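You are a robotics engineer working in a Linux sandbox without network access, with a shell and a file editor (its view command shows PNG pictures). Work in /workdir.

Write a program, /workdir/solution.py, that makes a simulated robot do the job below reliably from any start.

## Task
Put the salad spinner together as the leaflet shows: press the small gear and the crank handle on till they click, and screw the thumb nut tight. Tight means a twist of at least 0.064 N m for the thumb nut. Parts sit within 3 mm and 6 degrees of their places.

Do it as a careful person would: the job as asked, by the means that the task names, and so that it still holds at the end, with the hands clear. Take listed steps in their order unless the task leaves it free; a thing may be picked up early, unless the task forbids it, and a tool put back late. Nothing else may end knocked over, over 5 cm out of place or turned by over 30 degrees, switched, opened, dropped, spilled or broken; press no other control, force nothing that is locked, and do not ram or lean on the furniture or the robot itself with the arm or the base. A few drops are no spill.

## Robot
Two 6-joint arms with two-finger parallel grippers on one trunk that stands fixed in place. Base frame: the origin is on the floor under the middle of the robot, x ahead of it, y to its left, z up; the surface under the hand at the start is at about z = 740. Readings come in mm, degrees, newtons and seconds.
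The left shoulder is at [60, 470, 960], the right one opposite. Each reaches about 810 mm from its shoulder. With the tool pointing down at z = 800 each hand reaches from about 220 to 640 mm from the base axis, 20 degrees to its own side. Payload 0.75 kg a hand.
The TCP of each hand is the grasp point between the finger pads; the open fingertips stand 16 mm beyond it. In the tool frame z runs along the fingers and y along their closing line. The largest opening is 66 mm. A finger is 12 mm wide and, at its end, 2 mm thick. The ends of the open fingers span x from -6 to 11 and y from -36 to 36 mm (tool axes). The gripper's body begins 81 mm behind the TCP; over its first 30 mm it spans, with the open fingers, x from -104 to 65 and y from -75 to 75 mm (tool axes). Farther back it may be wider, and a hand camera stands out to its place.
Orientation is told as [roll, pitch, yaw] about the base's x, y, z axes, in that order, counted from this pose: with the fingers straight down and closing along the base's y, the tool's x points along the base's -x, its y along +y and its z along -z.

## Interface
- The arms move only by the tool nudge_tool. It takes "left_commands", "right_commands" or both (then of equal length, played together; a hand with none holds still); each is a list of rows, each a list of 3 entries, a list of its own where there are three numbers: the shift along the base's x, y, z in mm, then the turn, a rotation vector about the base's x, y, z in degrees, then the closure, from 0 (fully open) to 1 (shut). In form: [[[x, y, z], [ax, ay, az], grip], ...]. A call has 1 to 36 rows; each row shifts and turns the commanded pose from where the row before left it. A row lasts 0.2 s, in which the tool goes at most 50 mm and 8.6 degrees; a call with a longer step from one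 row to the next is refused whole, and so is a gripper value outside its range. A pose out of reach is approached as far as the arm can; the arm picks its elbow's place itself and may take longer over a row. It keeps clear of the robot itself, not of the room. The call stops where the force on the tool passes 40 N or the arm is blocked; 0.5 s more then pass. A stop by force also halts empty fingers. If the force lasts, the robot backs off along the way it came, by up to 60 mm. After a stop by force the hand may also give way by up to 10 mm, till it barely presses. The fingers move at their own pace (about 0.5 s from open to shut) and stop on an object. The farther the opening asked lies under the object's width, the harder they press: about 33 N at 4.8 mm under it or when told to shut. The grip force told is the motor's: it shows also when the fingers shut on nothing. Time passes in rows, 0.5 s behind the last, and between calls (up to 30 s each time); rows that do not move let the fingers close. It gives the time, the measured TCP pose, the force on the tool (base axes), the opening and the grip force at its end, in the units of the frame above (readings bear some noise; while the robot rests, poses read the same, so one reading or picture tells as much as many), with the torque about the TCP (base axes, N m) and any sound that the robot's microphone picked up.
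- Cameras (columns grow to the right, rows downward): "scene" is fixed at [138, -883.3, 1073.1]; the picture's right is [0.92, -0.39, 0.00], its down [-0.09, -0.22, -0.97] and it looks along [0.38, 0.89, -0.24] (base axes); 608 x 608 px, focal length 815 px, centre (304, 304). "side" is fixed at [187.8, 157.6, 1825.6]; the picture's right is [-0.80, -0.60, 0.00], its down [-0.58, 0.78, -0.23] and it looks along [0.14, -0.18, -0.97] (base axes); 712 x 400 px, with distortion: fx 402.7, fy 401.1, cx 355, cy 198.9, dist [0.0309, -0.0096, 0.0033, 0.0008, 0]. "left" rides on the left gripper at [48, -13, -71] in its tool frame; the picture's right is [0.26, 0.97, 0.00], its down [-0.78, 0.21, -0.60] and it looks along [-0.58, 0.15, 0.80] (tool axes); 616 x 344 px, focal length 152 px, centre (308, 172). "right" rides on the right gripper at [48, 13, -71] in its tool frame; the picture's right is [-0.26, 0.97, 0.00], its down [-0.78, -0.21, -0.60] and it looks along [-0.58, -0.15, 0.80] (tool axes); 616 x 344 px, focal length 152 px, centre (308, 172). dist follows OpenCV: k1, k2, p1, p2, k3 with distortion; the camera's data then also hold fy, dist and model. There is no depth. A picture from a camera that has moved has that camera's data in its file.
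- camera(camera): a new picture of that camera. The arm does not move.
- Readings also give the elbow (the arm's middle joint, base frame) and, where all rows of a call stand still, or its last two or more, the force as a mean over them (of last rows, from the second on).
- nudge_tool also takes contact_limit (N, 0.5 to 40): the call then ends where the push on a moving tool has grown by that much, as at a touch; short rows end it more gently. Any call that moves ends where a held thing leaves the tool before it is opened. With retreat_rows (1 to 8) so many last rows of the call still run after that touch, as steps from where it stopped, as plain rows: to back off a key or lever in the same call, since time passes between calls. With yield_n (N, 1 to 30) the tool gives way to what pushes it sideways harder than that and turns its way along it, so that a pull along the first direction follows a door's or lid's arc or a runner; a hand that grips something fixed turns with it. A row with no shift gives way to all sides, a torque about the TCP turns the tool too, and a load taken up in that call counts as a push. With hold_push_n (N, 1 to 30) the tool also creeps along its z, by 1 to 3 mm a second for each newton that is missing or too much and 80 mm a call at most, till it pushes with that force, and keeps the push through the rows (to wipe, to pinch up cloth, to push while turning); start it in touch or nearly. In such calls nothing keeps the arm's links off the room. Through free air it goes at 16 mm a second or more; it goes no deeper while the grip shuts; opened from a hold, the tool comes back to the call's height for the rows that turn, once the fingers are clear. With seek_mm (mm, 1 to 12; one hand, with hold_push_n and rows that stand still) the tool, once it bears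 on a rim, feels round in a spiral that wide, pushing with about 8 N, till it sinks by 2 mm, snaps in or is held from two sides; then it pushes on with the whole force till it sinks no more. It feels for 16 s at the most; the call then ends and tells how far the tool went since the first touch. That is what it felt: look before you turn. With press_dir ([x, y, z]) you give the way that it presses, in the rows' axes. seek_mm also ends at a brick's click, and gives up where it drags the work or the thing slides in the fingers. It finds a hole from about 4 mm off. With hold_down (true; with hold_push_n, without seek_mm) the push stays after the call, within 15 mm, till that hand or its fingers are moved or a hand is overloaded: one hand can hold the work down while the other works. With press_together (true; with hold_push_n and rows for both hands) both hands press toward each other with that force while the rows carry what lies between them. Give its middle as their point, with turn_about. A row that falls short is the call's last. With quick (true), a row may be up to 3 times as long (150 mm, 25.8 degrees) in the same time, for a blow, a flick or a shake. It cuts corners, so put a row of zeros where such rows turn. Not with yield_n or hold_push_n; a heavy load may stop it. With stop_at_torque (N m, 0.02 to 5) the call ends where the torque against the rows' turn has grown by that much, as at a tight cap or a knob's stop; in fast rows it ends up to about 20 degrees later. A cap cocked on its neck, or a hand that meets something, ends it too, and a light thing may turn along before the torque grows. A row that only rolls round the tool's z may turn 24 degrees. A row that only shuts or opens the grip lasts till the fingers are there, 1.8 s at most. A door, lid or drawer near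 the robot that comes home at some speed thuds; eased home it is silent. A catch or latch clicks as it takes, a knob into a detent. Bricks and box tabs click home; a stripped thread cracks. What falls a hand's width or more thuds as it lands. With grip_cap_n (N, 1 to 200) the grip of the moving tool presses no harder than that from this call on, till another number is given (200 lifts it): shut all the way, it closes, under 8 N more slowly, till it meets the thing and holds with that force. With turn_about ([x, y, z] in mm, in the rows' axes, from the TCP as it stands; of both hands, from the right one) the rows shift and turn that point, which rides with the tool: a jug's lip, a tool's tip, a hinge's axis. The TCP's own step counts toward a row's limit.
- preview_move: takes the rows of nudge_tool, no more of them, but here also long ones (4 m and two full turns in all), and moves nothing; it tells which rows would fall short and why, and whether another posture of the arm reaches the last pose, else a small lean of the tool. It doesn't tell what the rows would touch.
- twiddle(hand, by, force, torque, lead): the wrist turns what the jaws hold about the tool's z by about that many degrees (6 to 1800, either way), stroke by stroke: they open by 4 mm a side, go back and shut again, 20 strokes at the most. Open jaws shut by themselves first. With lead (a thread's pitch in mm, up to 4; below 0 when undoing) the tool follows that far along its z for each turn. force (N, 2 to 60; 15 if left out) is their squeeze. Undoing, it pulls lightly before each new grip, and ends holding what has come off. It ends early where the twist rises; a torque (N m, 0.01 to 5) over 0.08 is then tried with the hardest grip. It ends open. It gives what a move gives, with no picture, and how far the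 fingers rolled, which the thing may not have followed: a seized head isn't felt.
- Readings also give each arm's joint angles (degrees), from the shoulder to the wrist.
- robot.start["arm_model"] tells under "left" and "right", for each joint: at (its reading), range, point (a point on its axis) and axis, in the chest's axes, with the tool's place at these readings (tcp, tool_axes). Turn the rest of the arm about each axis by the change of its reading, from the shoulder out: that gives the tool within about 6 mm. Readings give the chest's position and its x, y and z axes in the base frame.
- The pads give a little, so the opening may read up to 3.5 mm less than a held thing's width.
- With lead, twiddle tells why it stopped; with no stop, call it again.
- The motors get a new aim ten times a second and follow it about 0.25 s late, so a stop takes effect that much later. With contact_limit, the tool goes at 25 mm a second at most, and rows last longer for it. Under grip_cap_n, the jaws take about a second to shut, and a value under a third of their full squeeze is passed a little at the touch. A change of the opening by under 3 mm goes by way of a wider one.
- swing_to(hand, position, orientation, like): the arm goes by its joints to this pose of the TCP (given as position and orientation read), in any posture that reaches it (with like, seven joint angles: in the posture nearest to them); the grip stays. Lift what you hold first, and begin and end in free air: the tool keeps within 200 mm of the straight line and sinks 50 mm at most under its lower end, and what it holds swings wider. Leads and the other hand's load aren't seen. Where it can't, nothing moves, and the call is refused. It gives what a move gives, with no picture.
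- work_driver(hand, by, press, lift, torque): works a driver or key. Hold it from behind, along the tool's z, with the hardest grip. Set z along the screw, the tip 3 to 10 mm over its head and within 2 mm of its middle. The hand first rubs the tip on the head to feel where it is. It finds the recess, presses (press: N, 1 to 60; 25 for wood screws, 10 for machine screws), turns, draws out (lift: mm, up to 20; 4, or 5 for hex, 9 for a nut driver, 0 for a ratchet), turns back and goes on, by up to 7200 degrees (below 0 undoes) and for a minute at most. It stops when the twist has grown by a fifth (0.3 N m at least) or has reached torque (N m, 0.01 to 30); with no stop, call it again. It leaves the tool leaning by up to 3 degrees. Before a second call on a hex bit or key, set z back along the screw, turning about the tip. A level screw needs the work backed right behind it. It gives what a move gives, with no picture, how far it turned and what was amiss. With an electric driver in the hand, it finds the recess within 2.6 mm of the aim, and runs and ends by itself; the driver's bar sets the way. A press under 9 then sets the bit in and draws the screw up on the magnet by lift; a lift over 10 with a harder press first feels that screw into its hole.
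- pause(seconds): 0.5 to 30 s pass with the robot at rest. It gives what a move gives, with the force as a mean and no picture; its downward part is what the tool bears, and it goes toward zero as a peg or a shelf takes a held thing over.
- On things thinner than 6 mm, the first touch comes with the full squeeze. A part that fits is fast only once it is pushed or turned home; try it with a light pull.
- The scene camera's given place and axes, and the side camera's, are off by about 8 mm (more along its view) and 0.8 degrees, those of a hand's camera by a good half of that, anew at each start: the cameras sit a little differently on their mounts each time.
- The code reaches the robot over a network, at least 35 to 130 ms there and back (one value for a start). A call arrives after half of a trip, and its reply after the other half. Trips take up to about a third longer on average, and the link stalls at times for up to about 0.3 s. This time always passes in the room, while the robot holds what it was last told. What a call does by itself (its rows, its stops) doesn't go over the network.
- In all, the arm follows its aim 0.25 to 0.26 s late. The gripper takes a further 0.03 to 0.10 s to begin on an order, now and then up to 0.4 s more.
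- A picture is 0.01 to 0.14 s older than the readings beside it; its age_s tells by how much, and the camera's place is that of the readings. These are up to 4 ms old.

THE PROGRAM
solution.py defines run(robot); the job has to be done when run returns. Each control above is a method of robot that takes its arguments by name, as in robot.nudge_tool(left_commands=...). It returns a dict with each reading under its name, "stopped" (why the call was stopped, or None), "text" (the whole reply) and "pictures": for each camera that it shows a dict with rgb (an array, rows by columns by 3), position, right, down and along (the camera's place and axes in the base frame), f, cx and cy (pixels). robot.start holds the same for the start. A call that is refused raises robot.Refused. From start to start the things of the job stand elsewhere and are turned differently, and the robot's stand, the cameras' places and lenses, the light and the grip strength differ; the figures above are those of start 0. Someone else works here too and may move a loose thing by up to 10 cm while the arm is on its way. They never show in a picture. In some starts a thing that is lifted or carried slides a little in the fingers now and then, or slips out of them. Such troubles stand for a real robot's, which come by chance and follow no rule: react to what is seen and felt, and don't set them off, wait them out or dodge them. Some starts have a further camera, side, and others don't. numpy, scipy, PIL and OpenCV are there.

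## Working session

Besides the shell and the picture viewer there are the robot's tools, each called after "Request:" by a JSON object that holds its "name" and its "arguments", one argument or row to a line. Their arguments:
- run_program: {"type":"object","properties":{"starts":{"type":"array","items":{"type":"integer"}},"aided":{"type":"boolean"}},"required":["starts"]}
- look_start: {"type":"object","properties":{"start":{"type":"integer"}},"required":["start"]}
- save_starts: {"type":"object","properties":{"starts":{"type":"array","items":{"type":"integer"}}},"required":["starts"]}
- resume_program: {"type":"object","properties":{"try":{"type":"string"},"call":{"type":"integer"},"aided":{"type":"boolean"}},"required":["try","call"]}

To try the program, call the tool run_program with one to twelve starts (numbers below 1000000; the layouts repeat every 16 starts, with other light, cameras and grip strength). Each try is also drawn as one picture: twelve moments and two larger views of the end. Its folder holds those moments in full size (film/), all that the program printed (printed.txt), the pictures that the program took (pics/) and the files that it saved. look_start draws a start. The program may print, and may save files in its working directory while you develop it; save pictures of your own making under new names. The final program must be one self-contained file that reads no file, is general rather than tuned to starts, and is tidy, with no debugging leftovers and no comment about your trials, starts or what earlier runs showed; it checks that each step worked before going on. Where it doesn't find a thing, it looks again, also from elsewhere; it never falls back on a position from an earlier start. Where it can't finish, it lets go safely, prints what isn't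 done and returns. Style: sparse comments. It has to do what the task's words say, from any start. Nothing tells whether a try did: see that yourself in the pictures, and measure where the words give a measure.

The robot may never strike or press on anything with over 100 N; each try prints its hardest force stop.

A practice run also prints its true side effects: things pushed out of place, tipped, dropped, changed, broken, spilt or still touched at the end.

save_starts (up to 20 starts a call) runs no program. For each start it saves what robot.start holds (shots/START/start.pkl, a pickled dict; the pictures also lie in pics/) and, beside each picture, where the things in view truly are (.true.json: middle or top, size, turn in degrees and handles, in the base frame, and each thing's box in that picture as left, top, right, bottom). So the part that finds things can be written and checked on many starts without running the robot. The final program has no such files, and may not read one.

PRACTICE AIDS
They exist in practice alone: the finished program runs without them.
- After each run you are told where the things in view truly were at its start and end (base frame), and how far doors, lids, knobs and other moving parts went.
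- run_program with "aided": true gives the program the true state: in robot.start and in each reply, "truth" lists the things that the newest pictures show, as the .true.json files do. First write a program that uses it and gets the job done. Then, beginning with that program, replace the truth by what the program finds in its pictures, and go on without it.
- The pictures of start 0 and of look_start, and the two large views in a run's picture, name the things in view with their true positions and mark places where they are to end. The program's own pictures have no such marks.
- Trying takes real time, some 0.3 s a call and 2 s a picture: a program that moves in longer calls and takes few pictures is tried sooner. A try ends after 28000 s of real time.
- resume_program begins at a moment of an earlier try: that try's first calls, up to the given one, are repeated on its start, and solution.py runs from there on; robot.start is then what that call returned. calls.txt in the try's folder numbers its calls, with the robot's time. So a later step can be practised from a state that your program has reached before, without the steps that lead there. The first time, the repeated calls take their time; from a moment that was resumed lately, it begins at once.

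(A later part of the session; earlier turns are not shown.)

Request:
{"name": "run_program", "arguments": {
  "starts": [342,343,344,345,346,347,348,349,350,351,352,353]
}}

```text
start 342: the program ran to its end; ended at 523 s after 412 calls; force stops 0; side effects: none; picture: runs/094_start342/film.png
truly, at the start (base frame, mm): spinner bowl middle [438.0, 41.0, 783.0], turned -95.0 degrees; spinner basket middle [481.0, 384.0, 776.0], turned -93.0 degrees; drive disc middle [628.0, 271.0, 766.0], turned -93.0 degrees; spinner lid middle [612.0, -194.0, 772.0], turned -179.0 degrees; crank wheel middle [548.0, -439.0, 759.0], turned 70.0 degrees; small gear middle [413.0, -134.0, 751.0], turned 110.0 degrees; thumb nut middle [471.0, -276.0, 751.0], turned 93.0 degrees; crank handle middle [489.0, -140.0, 759.0], turned 122.0 degrees; black parts tray middle [544.0, -255.0, 746.0], turned -90.0 degrees; grey parts tray middle [553.0, 330.0, 746.0], turned -93.0 degrees
truly, at the end (base frame, mm): spinner bowl middle [409.0, -7.0, 783.0], turned -99.0 degrees; spinner basket middle [409.0, -7.0, 781.0], turned -134.0 degrees; drive disc middle [409.0, -8.0, 829.0], turned -128.0 degrees; spinner lid middle [409.0, -8.0, 847.0], turned -131.0 degrees; crank wheel middle [370.0, -53.0, 859.0], turned -132.0 degrees; small gear middle [409.0, -8.0, 848.0], turned 101.0 degrees; thumb nut middle [376.0, -46.0, 870.0], turned 117.0 degrees; crank handle middle [344.0, -82.0, 878.0], turned 149.0 degrees; grey parts tray middle [553.0, 330.0, 746.0], turned -93.0 degrees; black parts tray middle [546.0, -256.0, 746.0], turned -89.0 degrees; green napkin middle [549.0, -587.0, 756.0]
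Trouble: stopped in row 1 (right hand): the held thing left the tool; the commanded pose is now the measured one.
The salad spinner is put together.

start 343: the program ran to its end; ended at 466 s after 394 calls; force stops 0; side effects: none; picture: runs/094_start343/film.png
truly, at the start (base frame, mm): spinner bowl middle [519.0, 131.0, 783.0], turned -84.0 degrees; spinner basket middle [428.0, 493.0, 776.0], turned -93.0 degrees; drive disc middle [575.0, 379.0, 766.0], turned -93.0 degrees; spinner lid middle [553.0, -98.0, 771.0], turned -92.0 degrees; crank wheel middle [390.0, -200.0, 762.0], turned 84.0 degrees; small gear middle [320.0, 231.0, 747.0], turned -152.0 degrees; thumb nut middle [346.0, -80.0, 751.0], turned 165.0 degrees; crank handle middle [604.0, -217.0, 759.0], turned 73.0 degrees; black parts tray middle [490.0, -141.0, 746.0], turned -92.0 degrees
truly, at the end (base frame, mm): spinner bowl middle [360.0, 103.0, 783.0], turned -90.0 degrees; spinner basket middle [361.0, 103.0, 781.0], turned -153.0 degrees; drive disc middle [361.0, 104.0, 829.0], turned -90.0 degrees; spinner lid middle [362.0, 104.0, 847.0], turned -121.0 degrees; crank wheel middle [331.0, 52.0, 859.0], turned -121.0 degrees; small gear middle [361.0, 104.0, 848.0], turned -162.0 degrees; thumb nut middle [336.0, 60.0, 870.0], turned 41.0 degrees; crank handle middle [312.0, 19.0, 877.0], turned 111.0 degrees; black parts tray middle [490.0, -141.0, 746.0], turned -92.0 degrees; grey parts tray middle [500.0, 439.0, 746.0], turned -93.0 degrees; green napkin middle [497.0, -486.0, 758.0]
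The salad spinner is put together.

start 344: the program ran to its end; ended at 448 s after 393 calls; force stops 0; side effects: none; picture: runs/094_start344/film.png
truly, at the start (base frame, mm): spinner bowl middle [522.0, -18.0, 783.0], turned -84.0 degrees; spinner basket middle [434.0, 330.0, 776.0], turned -91.0 degrees; drive disc middle [585.0, 223.0, 766.0], turned -91.0 degrees; spinner lid middle [540.0, -243.0, 771.0], turned -86.0 degrees; crank wheel middle [370.0, -371.0, 762.0], turned -131.0 degrees; small gear middle [370.0, 37.0, 747.0], turned 30.0 degrees; thumb nut middle [547.0, -378.0, 751.0], turned -62.0 degrees; crank handle middle [477.0, -377.0, 759.0], turned -174.0 degrees; grey parts tray middle [508.0, 279.0, 746.0], turned -91.0 degrees; black parts tray middle [481.0, -291.0, 746.0], turned -86.0 degrees
truly, at the end (base frame, mm): spinner bowl middle [372.0, 5.0, 783.0], turned -86.0 degrees; spinner basket middle [372.0, 5.0, 781.0], turned -129.0 degrees; drive disc middle [373.0, 5.0, 829.0], turned -122.0 degrees; spinner lid middle [373.0, 6.0, 847.0], turned -141.0 degrees; crank wheel middle [326.0, -32.0, 859.0], turned -142.0 degrees; small gear middle [373.0, 5.0, 848.0], turned 59.0 degrees; thumb nut middle [334.0, -26.0, 870.0], turned -33.0 degrees; crank handle middle [296.0, -56.0, 878.0], turned -128.0 degrees; black parts tray middle [481.0, -291.0, 746.0], turned -86.0 degrees; grey parts tray middle [508.0, 279.0, 746.0], turned -91.0 degrees; green napkin middle [497.0, -636.0, 758.0]
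The salad spinner is put together.

start 345: the program ran to its end; ended at 485 s after 421 calls; force stops 0; side effects: none; picture: runs/094_start345/film.png
truly, at the start (base frame, mm): spinner bowl middle [465.0, 35.0, 783.0], turned -90.0 degrees; spinner basket middle [377.0, 353.0, 776.0], turned -93.0 degrees; drive disc middle [525.0, 240.0, 766.0], turned -93.0 degrees; spinner lid middle [516.0, -257.0, 771.0], turned 138.0 degrees; crank wheel middle [313.0, -335.0, 762.0], turned 134.0 degrees; small gear middle [505.0, -88.0, 747.0], turned -100.0 degrees; thumb nut middle [286.0, 12.0, 747.0], turned 60.0 degrees; crank handle middle [286.0, -138.0, 759.0], turned 164.0 degrees; black parts tray middle [440.0, -255.0, 746.0], turned -90.0 degrees; grey parts tray middle [450.0, 299.0, 746.0], turned -93.0 degrees; spinner leaflet middle [785.0, 137.0, 873.0], turned -96.0 degrees
truly, at the end (base frame, mm): spinner bowl middle [371.0, -2.0, 783.0], turned -91.0 degrees; spinner basket middle [371.0, -2.0, 781.0], turned -132.0 degrees; drive disc middle [370.0, -3.0, 829.0], turned -129.0 degrees; spinner lid middle [370.0, -3.0, 847.0], turned -133.0 degrees; crank wheel middle [329.0, -47.0, 859.0], turned -134.0 degrees; small gear middle [370.0, -3.0, 848.0], turned -140.0 degrees; thumb nut middle [335.0, -41.0, 870.0], turned 84.0 degrees; crank handle middle [302.0, -75.0, 878.0], turned 47.0 degrees; black parts tray middle [440.0, -255.0, 746.0], turned -90.0 degrees; grey parts tray middle [450.0, 299.0, 746.0], turned -93.0 degrees; green napkin middle [447.0, -586.0, 758.0]
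The salad spinner is put together.

start 346: the program ran to its end; ended at 487 s after 397 calls; force stops 0; side effects: none; picture: runs/094_start346/film.png
truly, at the start (base frame, mm): spinner bowl middle [533.0, 49.0, 783.0], turned -77.0 degrees; spinner basket middle [426.0, 393.0, 776.0], turned -94.0 degrees; drive disc middle [571.0, 277.0, 766.0], turned -94.0 degrees; spinner lid middle [552.0, -210.0, 771.0], turned -90.0 degrees; crank wheel middle [381.0, -310.0, 762.0], turned 57.0 degrees; small gear middle [589.0, -342.0, 751.0], turned 129.0 degrees; thumb nut middle [316.0, 2.0, 747.0], turned 106.0 degrees; crank handle middle [347.0, -154.0, 759.0], turned -48.0 degrees; black parts tray middle [490.0, -255.0, 746.0], turned -90.0 degrees; grey parts tray middle [497.0, 337.0, 746.0], turned -94.0 degrees
truly, at the end (base frame, mm): spinner bowl middle [364.0, 41.0, 783.0], turned -78.0 degrees; spinner basket middle [364.0, 41.0, 781.0], turned -136.0 degrees; drive disc middle [365.0, 41.0, 829.0], turned -127.0 degrees; spinner lid middle [366.0, 42.0, 847.0], turned -123.0 degrees; crank wheel middle [332.0, -8.0, 859.0], turned -129.0 degrees; small gear middle [365.0, 41.0, 848.0], turned 177.0 degrees; thumb nut middle [338.0, -1.0, 870.0], turned 101.0 degrees; crank handle middle [308.0, -38.0, 878.0], turned -26.0 degrees; grey parts tray middle [497.0, 337.0, 746.0], turned -94.0 degrees; black parts tray middle [490.0, -255.0, 746.0], turned -90.0 degrees; green napkin middle [498.0, -586.0, 758.0]
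The salad spinner is put together.

start 347: the program ran to its end; ended at 485 s after 392 calls; force stops 0; side effects: none; picture: runs/094_start347/film.png
truly, at the start (base frame, mm): spinner bowl middle [343.0, -57.0, 783.0], turned -102.0 degrees; spinner basket middle [352.0, 271.0, 776.0], turned -88.0 degrees; drive disc middle [509.0, 172.0, 766.0], turned -88.0 degrees; spinner lid middle [501.0, -305.0, 771.0], turned -93.0 degrees; crank wheel middle [324.0, -265.0, 762.0], turned -66.0 degrees; small gear middle [552.0, 4.0, 747.0], turned 43.0 degrees; thumb nut middle [491.0, -523.0, 747.0], turned 169.0 degrees; crank handle middle [523.0, -93.0, 755.0], turned -150.0 degrees; black parts tray middle [436.0, -347.0, 746.0], turned -93.0 degrees; grey parts tray middle [429.0, 224.0, 746.0], turned -88.0 degrees
truly, at the end (base frame, mm): spinner bowl middle [352.0, -20.0, 783.0], turned -101.0 degrees; spinner basket middle [352.0, -21.0, 781.0], turned -112.0 degrees; drive disc middle [352.0, -21.0, 829.0], turned -114.0 degrees; spinner lid middle [353.0, -21.0, 847.0], turned -132.0 degrees; crank wheel middle [313.0, -66.0, 859.0], turned -135.0 degrees; small gear middle [352.0, -21.0, 848.0], turned -9.0 degrees; thumb nut middle [319.0, -59.0, 870.0], turned -64.0 degrees; crank handle middle [285.0, -93.0, 878.0], turned -130.0 degrees; black parts tray middle [436.0, -347.0, 746.0], turned -93.0 degrees; grey parts tray middle [427.0, 224.0, 746.0], turned -88.0 degrees; green napkin middle [447.0, -686.0, 758.0]
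The salad spinner is put together.

start 348: the program ran to its end; ended at 446 s after 390 calls; force stops 0; side effects: none; picture: runs/094_start348/film.png
truly, at the start (base frame, mm): spinner bowl middle [576.0, -24.0, 783.0], turned 75.0 degrees; spinner basket middle [411.0, 311.0, 776.0], turned -84.0 degrees; drive disc middle [575.0, 223.0, 766.0], turned -84.0 degrees; spinner lid middle [572.0, -279.0, 772.0], turned 64.0 degrees; crank wheel middle [395.0, -375.0, 762.0], turned -90.0 degrees; small gear middle [349.0, 4.0, 747.0], turned -31.0 degrees; thumb nut middle [298.0, -390.0, 747.0], turned 70.0 degrees; crank handle middle [297.0, -229.0, 755.0], turned -166.0 degrees; grey parts tray middle [491.0, 269.0, 746.0], turned -84.0 degrees; black parts tray middle [490.0, -305.0, 746.0], turned -90.0 degrees
truly, at the end (base frame, mm): spinner bowl middle [370.0, 5.0, 783.0], turned 81.0 degrees; spinner basket middle [371.0, 4.0, 781.0], turned -113.0 degrees; drive disc middle [370.0, 5.0, 829.0], turned -109.0 degrees; spinner lid middle [370.0, 5.0, 847.0], turned -128.0 degrees; crank wheel middle [333.0, -43.0, 859.0], turned -125.0 degrees; small gear middle [370.0, 5.0, 848.0], turned -26.0 degrees; thumb nut middle [338.0, -35.0, 870.0], turned 114.0 degrees; crank handle middle [312.0, -74.0, 878.0], turned -135.0 degrees; black parts tray middle [490.0, -305.0, 746.0], turned -90.0 degrees; grey parts tray middle [491.0, 269.0, 746.0], turned -84.0 degrees; green napkin middle [497.0, -636.0, 758.0]
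The salad spinner is put together.

start 349: the program ran to its end; ended at 470 s after 402 calls; force stops 0; side effects: none; picture: runs/094_start349/film.png
truly, at the start (base frame, mm): spinner bowl middle [514.0, 110.0, 783.0], turned 91.0 degrees; spinner basket middle [355.0, 461.0, 776.0], turned -89.0 degrees; drive disc middle [510.0, 360.0, 766.0], turned -89.0 degrees; spinner lid middle [502.0, -110.0, 771.0], turned -90.0 degrees; crank wheel middle [367.0, -273.0, 762.0], turned -96.0 degrees; small gear middle [300.0, -42.0, 751.0], turned -7.0 degrees; thumb nut middle [538.0, -237.0, 751.0], turned 136.0 degrees; crank handle middle [286.0, -175.0, 759.0], turned -105.0 degrees; black parts tray middle [440.0, -155.0, 746.0], turned -90.0 degrees; grey parts tray middle [431.0, 413.0, 746.0], turned -89.0 degrees; spinner leaflet middle [800.0, 183.0, 873.0], turned -96.0 degrees
truly, at the end (base frame, mm): spinner bowl middle [351.0, 78.0, 783.0], turned 91.0 degrees; spinner basket middle [352.0, 78.0, 781.0], turned -138.0 degrees; drive disc middle [351.0, 77.0, 829.0], turned -128.0 degrees; spinner lid middle [351.0, 77.0, 847.0], turned -114.0 degrees; crank wheel middle [325.0, 22.0, 859.0], turned -118.0 degrees; small gear middle [351.0, 77.0, 848.0], turned -1.0 degrees; thumb nut middle [330.0, 30.0, 870.0], turned 173.0 degrees; crank handle middle [307.0, -12.0, 878.0], turned 133.0 degrees; grey parts tray middle [431.0, 413.0, 746.0], turned -89.0 degrees; black parts tray middle [440.0, -155.0, 746.0], turned -90.0 degrees; green napkin middle [447.0, -486.0, 758.0]
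The salad spinner is put together.

start 350: the program ran to its end; ended at 472 s after 397 calls; force stops 0; side effects: none; picture: runs/094_start350/film.png
truly, at the start (base frame, mm): spinner bowl middle [486.0, 50.0, 783.0], turned -173.0 degrees; spinner basket middle [475.0, 373.0, 776.0], turned -84.0 degrees; drive disc middle [638.0, 285.0, 766.0], turned -84.0 degrees; spinner lid middle [606.0, -231.0, 771.0], turned -85.0 degrees; crank wheel middle [445.0, -325.0, 762.0], turned -90.0 degrees; small gear middle [446.0, -80.0, 747.0], turned 88.0 degrees; thumb nut middle [349.0, -287.0, 747.0], turned 167.0 degrees; crank handle middle [491.0, -450.0, 755.0], turned -14.0 degrees; black parts tray middle [540.0, -255.0, 746.0], turned -90.0 degrees; grey parts tray middle [555.0, 331.0, 746.0], turned -84.0 degrees
truly, at the end (base frame, mm): spinner bowl middle [411.0, 6.0, 783.0], turned -169.0 degrees; spinner basket middle [412.0, 5.0, 781.0], turned -121.0 degrees; drive disc middle [411.0, 5.0, 829.0], turned -121.0 degrees; spinner lid middle [412.0, 5.0, 847.0], turned -128.0 degrees; crank wheel middle [376.0, -43.0, 859.0], turned -125.0 degrees; small gear middle [411.0, 5.0, 848.0], turned 66.0 degrees; thumb nut middle [381.0, -35.0, 870.0], turned -165.0 degrees; crank handle middle [354.0, -74.0, 878.0], turned 37.0 degrees; black parts tray middle [541.0, -254.0, 746.0], turned -90.0 degrees; grey parts tray middle [555.0, 331.0, 746.0], turned -84.0 degrees; green napkin middle [547.0, -586.0, 758.0]
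The salad spinner is put together.

start 351: the program ran to its end; ended at 448 s after 385 calls; force stops 0; side effects: none; picture: runs/094_start351/film.png
truly, at the start (base frame, mm): spinner bowl middle [512.0, 53.0, 783.0], turned 179.0 degrees; spinner basket middle [375.0, 384.0, 776.0], turned -96.0 degrees; drive disc middle [516.0, 264.0, 766.0], turned -96.0 degrees; spinner lid middle [491.0, -214.0, 771.0], turned -87.0 degrees; crank wheel middle [332.0, -299.0, 762.0], turned -51.0 degrees; small gear middle [510.0, -364.0, 751.0], turned 118.0 degrees; thumb nut middle [269.0, 54.0, 747.0], turned -4.0 degrees; crank handle middle [417.0, -396.0, 759.0], turned 115.0 degrees; black parts tray middle [432.0, -262.0, 746.0], turned -87.0 degrees; grey parts tray middle [444.0, 326.0, 746.0], turned -96.0 degrees
truly, at the end (base frame, mm): spinner bowl middle [355.0, -8.0, 783.0], turned 175.0 degrees; spinner basket middle [355.0, -8.0, 781.0], turned -138.0 degrees; drive disc middle [354.0, -8.0, 829.0], turned -137.0 degrees; spinner lid middle [354.0, -8.0, 847.0], turned -126.0 degrees; crank wheel middle [318.0, -56.0, 859.0], turned -132.0 degrees; small gear middle [354.0, -8.0, 848.0], turned 114.0 degrees; thumb nut middle [324.0, -50.0, 870.0], turned -18.0 degrees; crank handle middle [292.0, -85.0, 878.0], turned 82.0 degrees; grey parts tray middle [444.0, 326.0, 746.0], turned -96.0 degrees; black parts tray middle [432.0, -262.0, 746.0], turned -87.0 degrees; green napkin middle [447.0, -586.0, 758.0]
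The salad spinner is put together.

start 352: the program ran to its end; ended at 553 s after 449 calls; force stops 0; side effects: none; picture: runs/094_start352/film.png
truly, at the start (base frame, mm): spinner bowl middle [516.0, -26.0, 783.0], turned 6.0 degrees; spinner basket middle [367.0, 336.0, 776.0], turned -89.0 degrees; drive disc middle [521.0, 232.0, 766.0], turned -89.0 degrees; spinner lid middle [497.0, -257.0, 771.0], turned -91.0 degrees; crank wheel middle [304.0, -365.0, 762.0], turned 93.0 degrees; small gear middle [381.0, 18.0, 747.0], turned -8.0 degrees; thumb nut middle [266.0, 21.0, 747.0], turned -18.0 degrees; crank handle middle [389.0, -103.0, 755.0], turned -173.0 degrees; grey parts tray middle [443.0, 286.0, 746.0], turned -89.0 degrees; black parts tray middle [434.0, -301.0, 746.0], turned -91.0 degrees
truly, at the end (base frame, mm): spinner bowl middle [374.0, 2.0, 783.0], turned 8.0 degrees; spinner basket middle [374.0, 2.0, 781.0], turned -121.0 degrees; drive disc middle [375.0, 2.0, 829.0], turned -119.0 degrees; spinner lid middle [375.0, 1.0, 847.0], turned -130.0 degrees; crank wheel middle [338.0, -45.0, 859.0], turned -126.0 degrees; small gear middle [375.0, 2.0, 848.0], turned 63.0 degrees; thumb nut middle [343.0, -38.0, 870.0], turned -34.0 degrees; crank handle middle [315.0, -76.0, 878.0], turned -164.0 degrees; black parts tray middle [434.0, -300.0, 746.0], turned -91.0 degrees; grey parts tray middle [443.0, 286.0, 746.0], turned -89.0 degrees; green napkin middle [447.0, -636.0, 758.0]
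The salad spinner is put together.

start 353: the program ran to its end; ended at 529 s after 438 calls; force stops 0; side effects: none; picture: runs/094_start353/film.png
truly, at the start (base frame, mm): spinner bowl middle [465.0, 35.0, 783.0], turned -90.0 degrees; spinner basket middle [353.0, 382.0, 776.0], turned -89.0 degrees; drive disc middle [508.0, 280.0, 766.0], turned -89.0 degrees; spinner lid middle [502.0, -210.0, 771.0], turned -90.0 degrees; crank wheel middle [320.0, -308.0, 762.0], turned 27.0 degrees; small gear middle [314.0, -216.0, 751.0], turned -148.0 degrees; thumb nut middle [330.0, -71.0, 747.0], turned -135.0 degrees; crank handle middle [391.0, -416.0, 755.0], turned -20.0 degrees; grey parts tray middle [429.0, 334.0, 746.0], turned -89.0 degrees; black parts tray middle [440.0, -255.0, 746.0], turned -90.0 degrees
truly, at the end (base frame, mm): spinner bowl middle [372.0, -3.0, 783.0], turned -88.0 degrees; spinner basket middle [372.0, -3.0, 781.0], turned -115.0 degrees; drive disc middle [374.0, -2.0, 829.0], turned -115.0 degrees; spinner lid middle [373.0, -1.0, 847.0], turned -136.0 degrees; crank wheel middle [328.0, -40.0, 859.0], turned -153.0 degrees; small gear middle [374.0, -2.0, 848.0], turned -29.0 degrees; thumb nut middle [336.0, -36.0, 870.0], turned -150.0 degrees; crank handle middle [293.0, -58.0, 878.0], turned 40.0 degrees; grey parts tray middle [429.0, 334.0, 746.0], turned -89.0 degrees; black parts tray middle [446.0, -252.0, 746.0], turned -91.0 degrees; green napkin middle [447.0, -586.0, 758.0]
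Trouble: stopped in row 3 (right hand): the held thing left the tool; the commanded pose is now the measured one.
Trouble: stopped in row 2 (right hand): the held thing left the tool; the commanded pose is now the measured one.
The salad spinner is put together.
```

View /workdir/runs/094_start353/film.png

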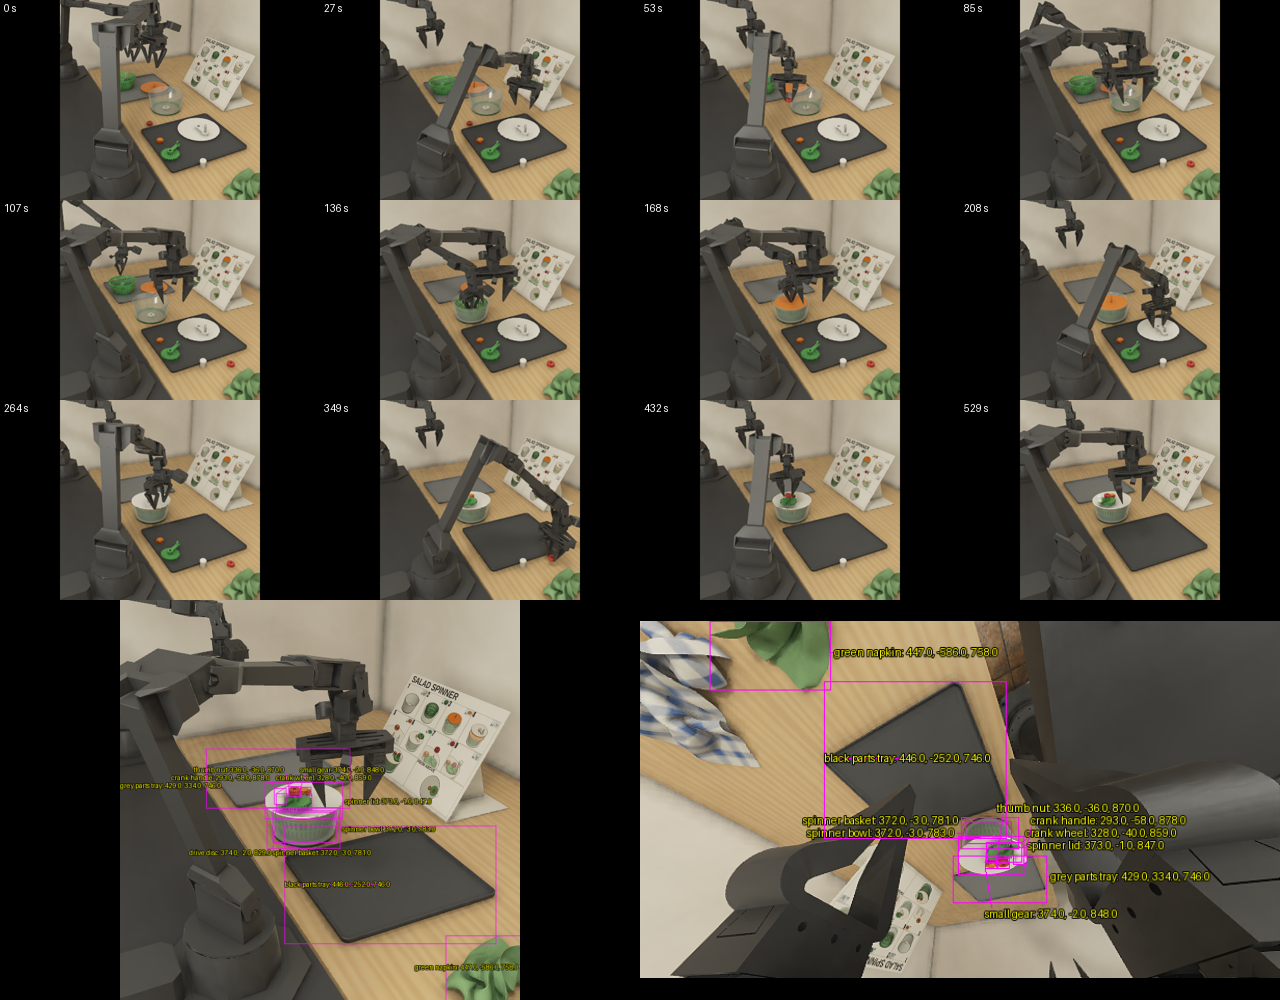

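View /workdir/runs/094_start342/film.png

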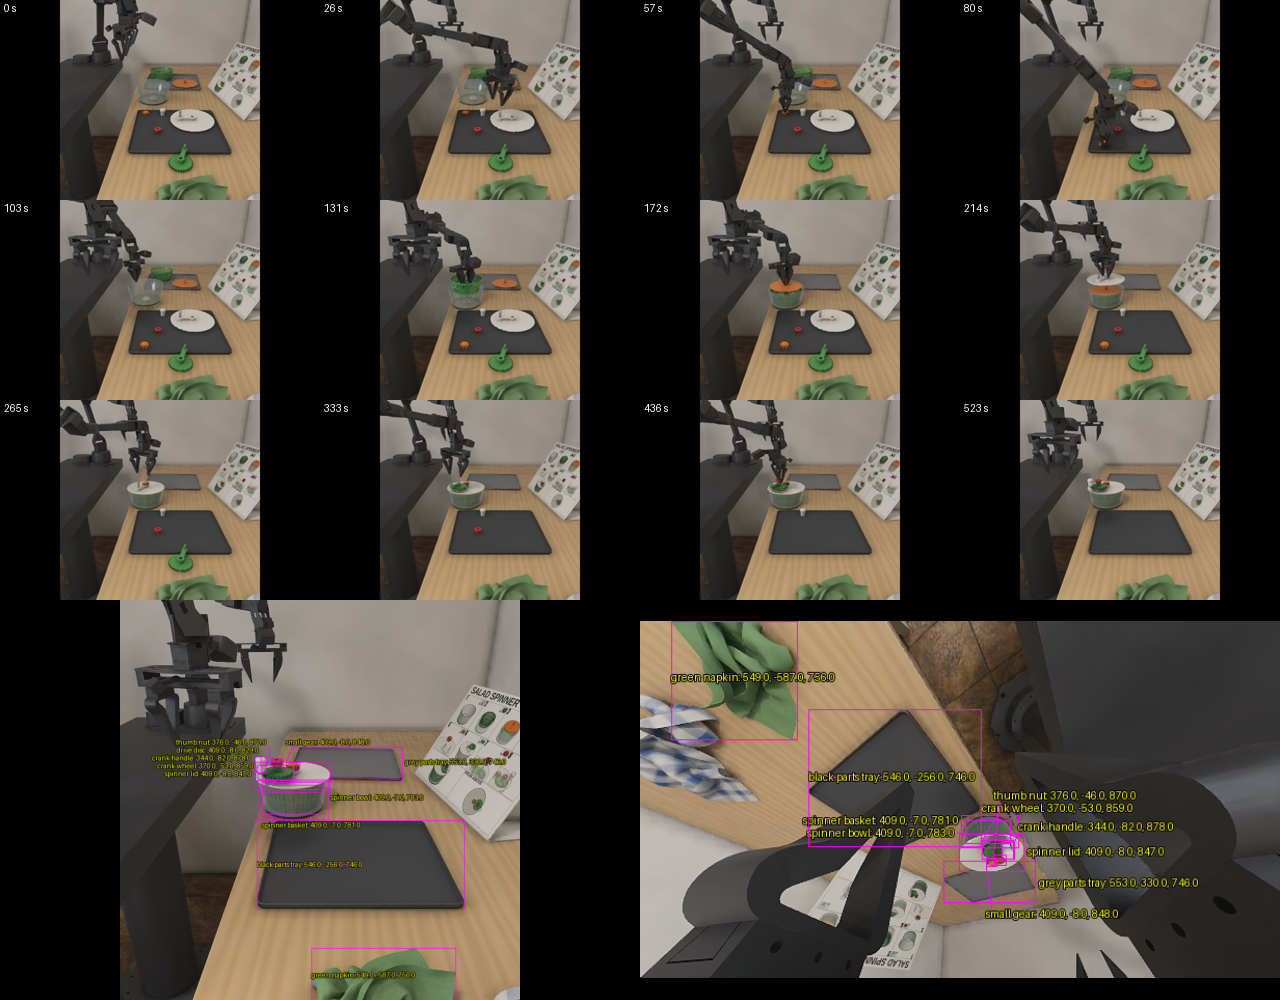

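```bash
cd /workdir; cmp solution.py runs/094_start353/solution.py && cmp solution.py runs/093_start330/solution.py && echo identical; sed -n 1660,1767p solution.py; grep -n "^import\|^from\|print(" solution.py; grep -n "#" solution.py | cut -c1-150
```

```text
identical
        arm.rise(35)
        self.find_nut(self.inspect(arm, "wheel"))

    def face_nut(self):
        """The arm that is nearest to the nut, and where its tool has to stand."""
        arm = self.nearest(self.parts["nut"].p)
        p, R = arm.pose
        arm.swing_to(arm.drawn_in(p + 30 * UP, R), R)
        return arm, self.find_nut(self.inspect(arm, "wheel"))

    def turn_till_tight(self, arm, free):
        """Small turns at the thread's end, bearing down so that the spinner stays put. free is the idle torque."""
        p, R = arm.pose
        arm.move(p - 4 * UP, R)
        twists = []
        for _ in range(12):
            arm.roll(2.5)
            twists.append(arm.read("torque")[2] - free)
            tight = twists[-1] > 0.22 or sum(twists[-2:]) > 0.32
            if tight:
                break
        arm.send([arm.joints])
        return tight or sorted(twists)[-3] > 0.11

    def screw_nut(self):
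        arm, p = self.face_nut()
        least, side = min((norm(flat(self.parts["lid"].p - shoulder(side))) - STUD, side) for side in SIDE)
        if norm(flat(p - arm.shoulder)) > max(UPRIGHT_REACH, least + 8):
            self.swing_lid(p, side)
            arm, p = self.face_nut()
        self.reach_round_nut(arm, p, tool_frame(heading(p - arm.shoulder) + 150, 0))
        free, tight = [0.0], False
        for _ in range(14):
            if not self.pinch_nut(arm, 15):
                break
            stopped = arm.roll(150 - arm.twist, 20.0 if self.strokes < FREE_STROKES else 9.0, stop_at_torque=0.08)
            self.strokes += 1
            free += [] if stopped else [arm.read("torque")[2]]
            arm.grip(37)
            miss = p - arm.pose[0]
            if stopped and abs(miss[2]) < 7:
                arm.roll(min(100 - arm.twist, 0))
                with suppress(Failed):  # the fingers may hide it
                    p = self.find_nut(arm.look())
                arm.aim(np.zeros(3), flat(p, arm.pose[0][2]), 1.2)
                tight = self.pinch_nut(arm, 20) and self.turn_till_tight(arm, np.median(free))
            if stopped or np.abs(miss).max() > 7:
                break
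            arm.play_rows([(0.6 * miss * (np.abs(miss) > [1.5, 1.5, 2.0]), np.zeros(3))])
            arm.roll(-150 - arm.twist)
        arm.grip(38, grip_cap_n=200)
        arm.rise(35)
        self.find_nut(self.inspect(arm, "wheel"))
        if not tight or self.parts["nut"].p[2] - self.parts["wheel"].p[2] > 26.5:
            raise Failed("the nut is not tight")

    def turn_crank(self):
        for _ in range(2):
            if self.lean_for(self.arms["right"], self.entry("handle") + 35 * UP, REACH - 15) > 22:
                self.swing_lid(self.entry("handle"), "right")

    # ------------------------------------------------------------ the whole job

    def let_go(self):
        """Sets down what a hand still holds, draws the hands up, and looks for a small part that one has lost."""
        for arm in self.arms.values():
            name = arm.holds
            if name and arm.width > 0.5 * WIDTHS[name]:
                arm.rise(max(self.ceiling - arm.part_pose().p[2], 0), 8.0)
                self.put_aside(arm)
            elif arm.pose[0][2] < self.ceiling - 10:
                arm.grip(min(arm.width + 14, OPEN), grip_cap_n=200)
                arm.rise(self.ceiling + 10 - arm.pose[0][2])
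            lost, arm.holds = arm.holds, None
            if lost in SMALL:
                self.search(lost, arm.part_pose().p)

    def attempt(self, step, tries=8):
        for _ in range(tries):
            try:
                self.let_go()
                step()
                return True
            except Failed as trouble:
                print(f"Trouble: {trouble}.")
        return False

    def steps(self):
        put = lambda name: lambda: self.put_on(name)
        return [("find the parts", self.survey), ("set the bowl in reach", self.make_room),
                ("put the basket in", put("basket")), ("put the drive disc on", put("disc")),
                ("put the lid on", put("lid")), ("turn the lid's stud into reach", self.turn_lid),
                ("press the small gear on", put("gear")), ("put the crank wheel on", put("wheel")),
                ("put the thumb nut on", put("nut")), ("screw the thumb nut tight", self.screw_nut),
                ("turn the crank into reach", self.turn_crank), ("press the crank handle on", put("handle"))]

    def clear_hands(self):
        for arm in self.arms.values():
            self.park(arm)


def run(robot):
    job = Job(robot)
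    steps = job.steps()
    while steps and job.attempt(steps[0][1]):
        steps.pop(0)
    job.attempt(job.clear_hands)
    print("Not done: " + "; ".join(words for words, _ in steps) if steps else "The salad spinner is put together.")
2:from collections import deque, namedtuple
3:from contextlib import suppress
4:from copy import copy
5:from itertools import product
7:import cv2
8:import numpy as np
9:from scipy.ndimage import gaussian_filter, gaussian_filter1d, map_coordinates
10:from scipy.spatial.transform import Rotation
1744:                print(f"Trouble: {trouble}.")
1767:    print("Not done: " + "; ".join(words for words, _ in steps) if steps else "The salad spinner is put together.")
23:# ---------------------------------------------------------------- geometry
118:# ---------------------------------------------------------------- pictures
293:# ---------------------------------------------------------------- the parts' shapes
411:# ---------------------------------------------------------------- finding parts
413:# radius and height of the round face that shows best from above
416:# how the wheel lies on its back and the other small parts on their sides
491:    steps = np.minimum(np.ptp(view.sample(view.colour("dark"), sides), axis=0), 0.25)  # either way, for steel glints
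604:    strict = 1.5 * (len(edges) > 1)  # among several rings, one that misses the part shows that they are mixed up
619:# ---------------------------------------------------------------- the arms
621:STIFFNESS = 4.0  # N m per degree, shoulder and elbow
622:REACH = 585.0  # shoulder to wrist, with the elbow still a little bent
623:UPRIGHT_REACH = 555.0  # level distance from the shoulder up to which an upright tool holds still while it rolls
899:# ---------------------------------------------------------------- the table
942:# ---------------------------------------------------------------- the job
946:# how high over a part's underside the fingertips stay
948:# where a fallen part is gripped, off and along its axis, and how far beyond the TCP
951:# what a part goes on, how far off its axis, the heights at which it enters and sits, what it may lack, the push
960:FREE_STROKES = 6  # of 300 degrees, after which the nut nears the end of its thread
1012:        self.beyond_pin = deque([1.7, 2.9, 3.6, 2.9, 0.7])  # where to aim the handle, whose push tips the pin outward
1019:    # ------------------------------------------------------------ looking round
1136:                    continue  # other things are white too
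1148:        least = 0.4 if name == "wheel" else 0.5  # the nut may hide some of it
1170:    # ------------------------------------------------------------ picking up and setting down
1289:        if name == "handle":  # it pivots on its knob; white before the white lid, a slide takes good evidence
1377:    # ------------------------------------------------------------ making room
1440:    # ------------------------------------------------------------ putting parts on
1567:        off = 25 if name in ("basket", "lid") else 7  # these two only sink when centred, and may take the bowl along
1626:    # ------------------------------------------------------------ the thumb nut
1702:                with suppress(Failed):  # the fingers may hide it
1721:    # ------------------------------------------------------------ the whole job
```

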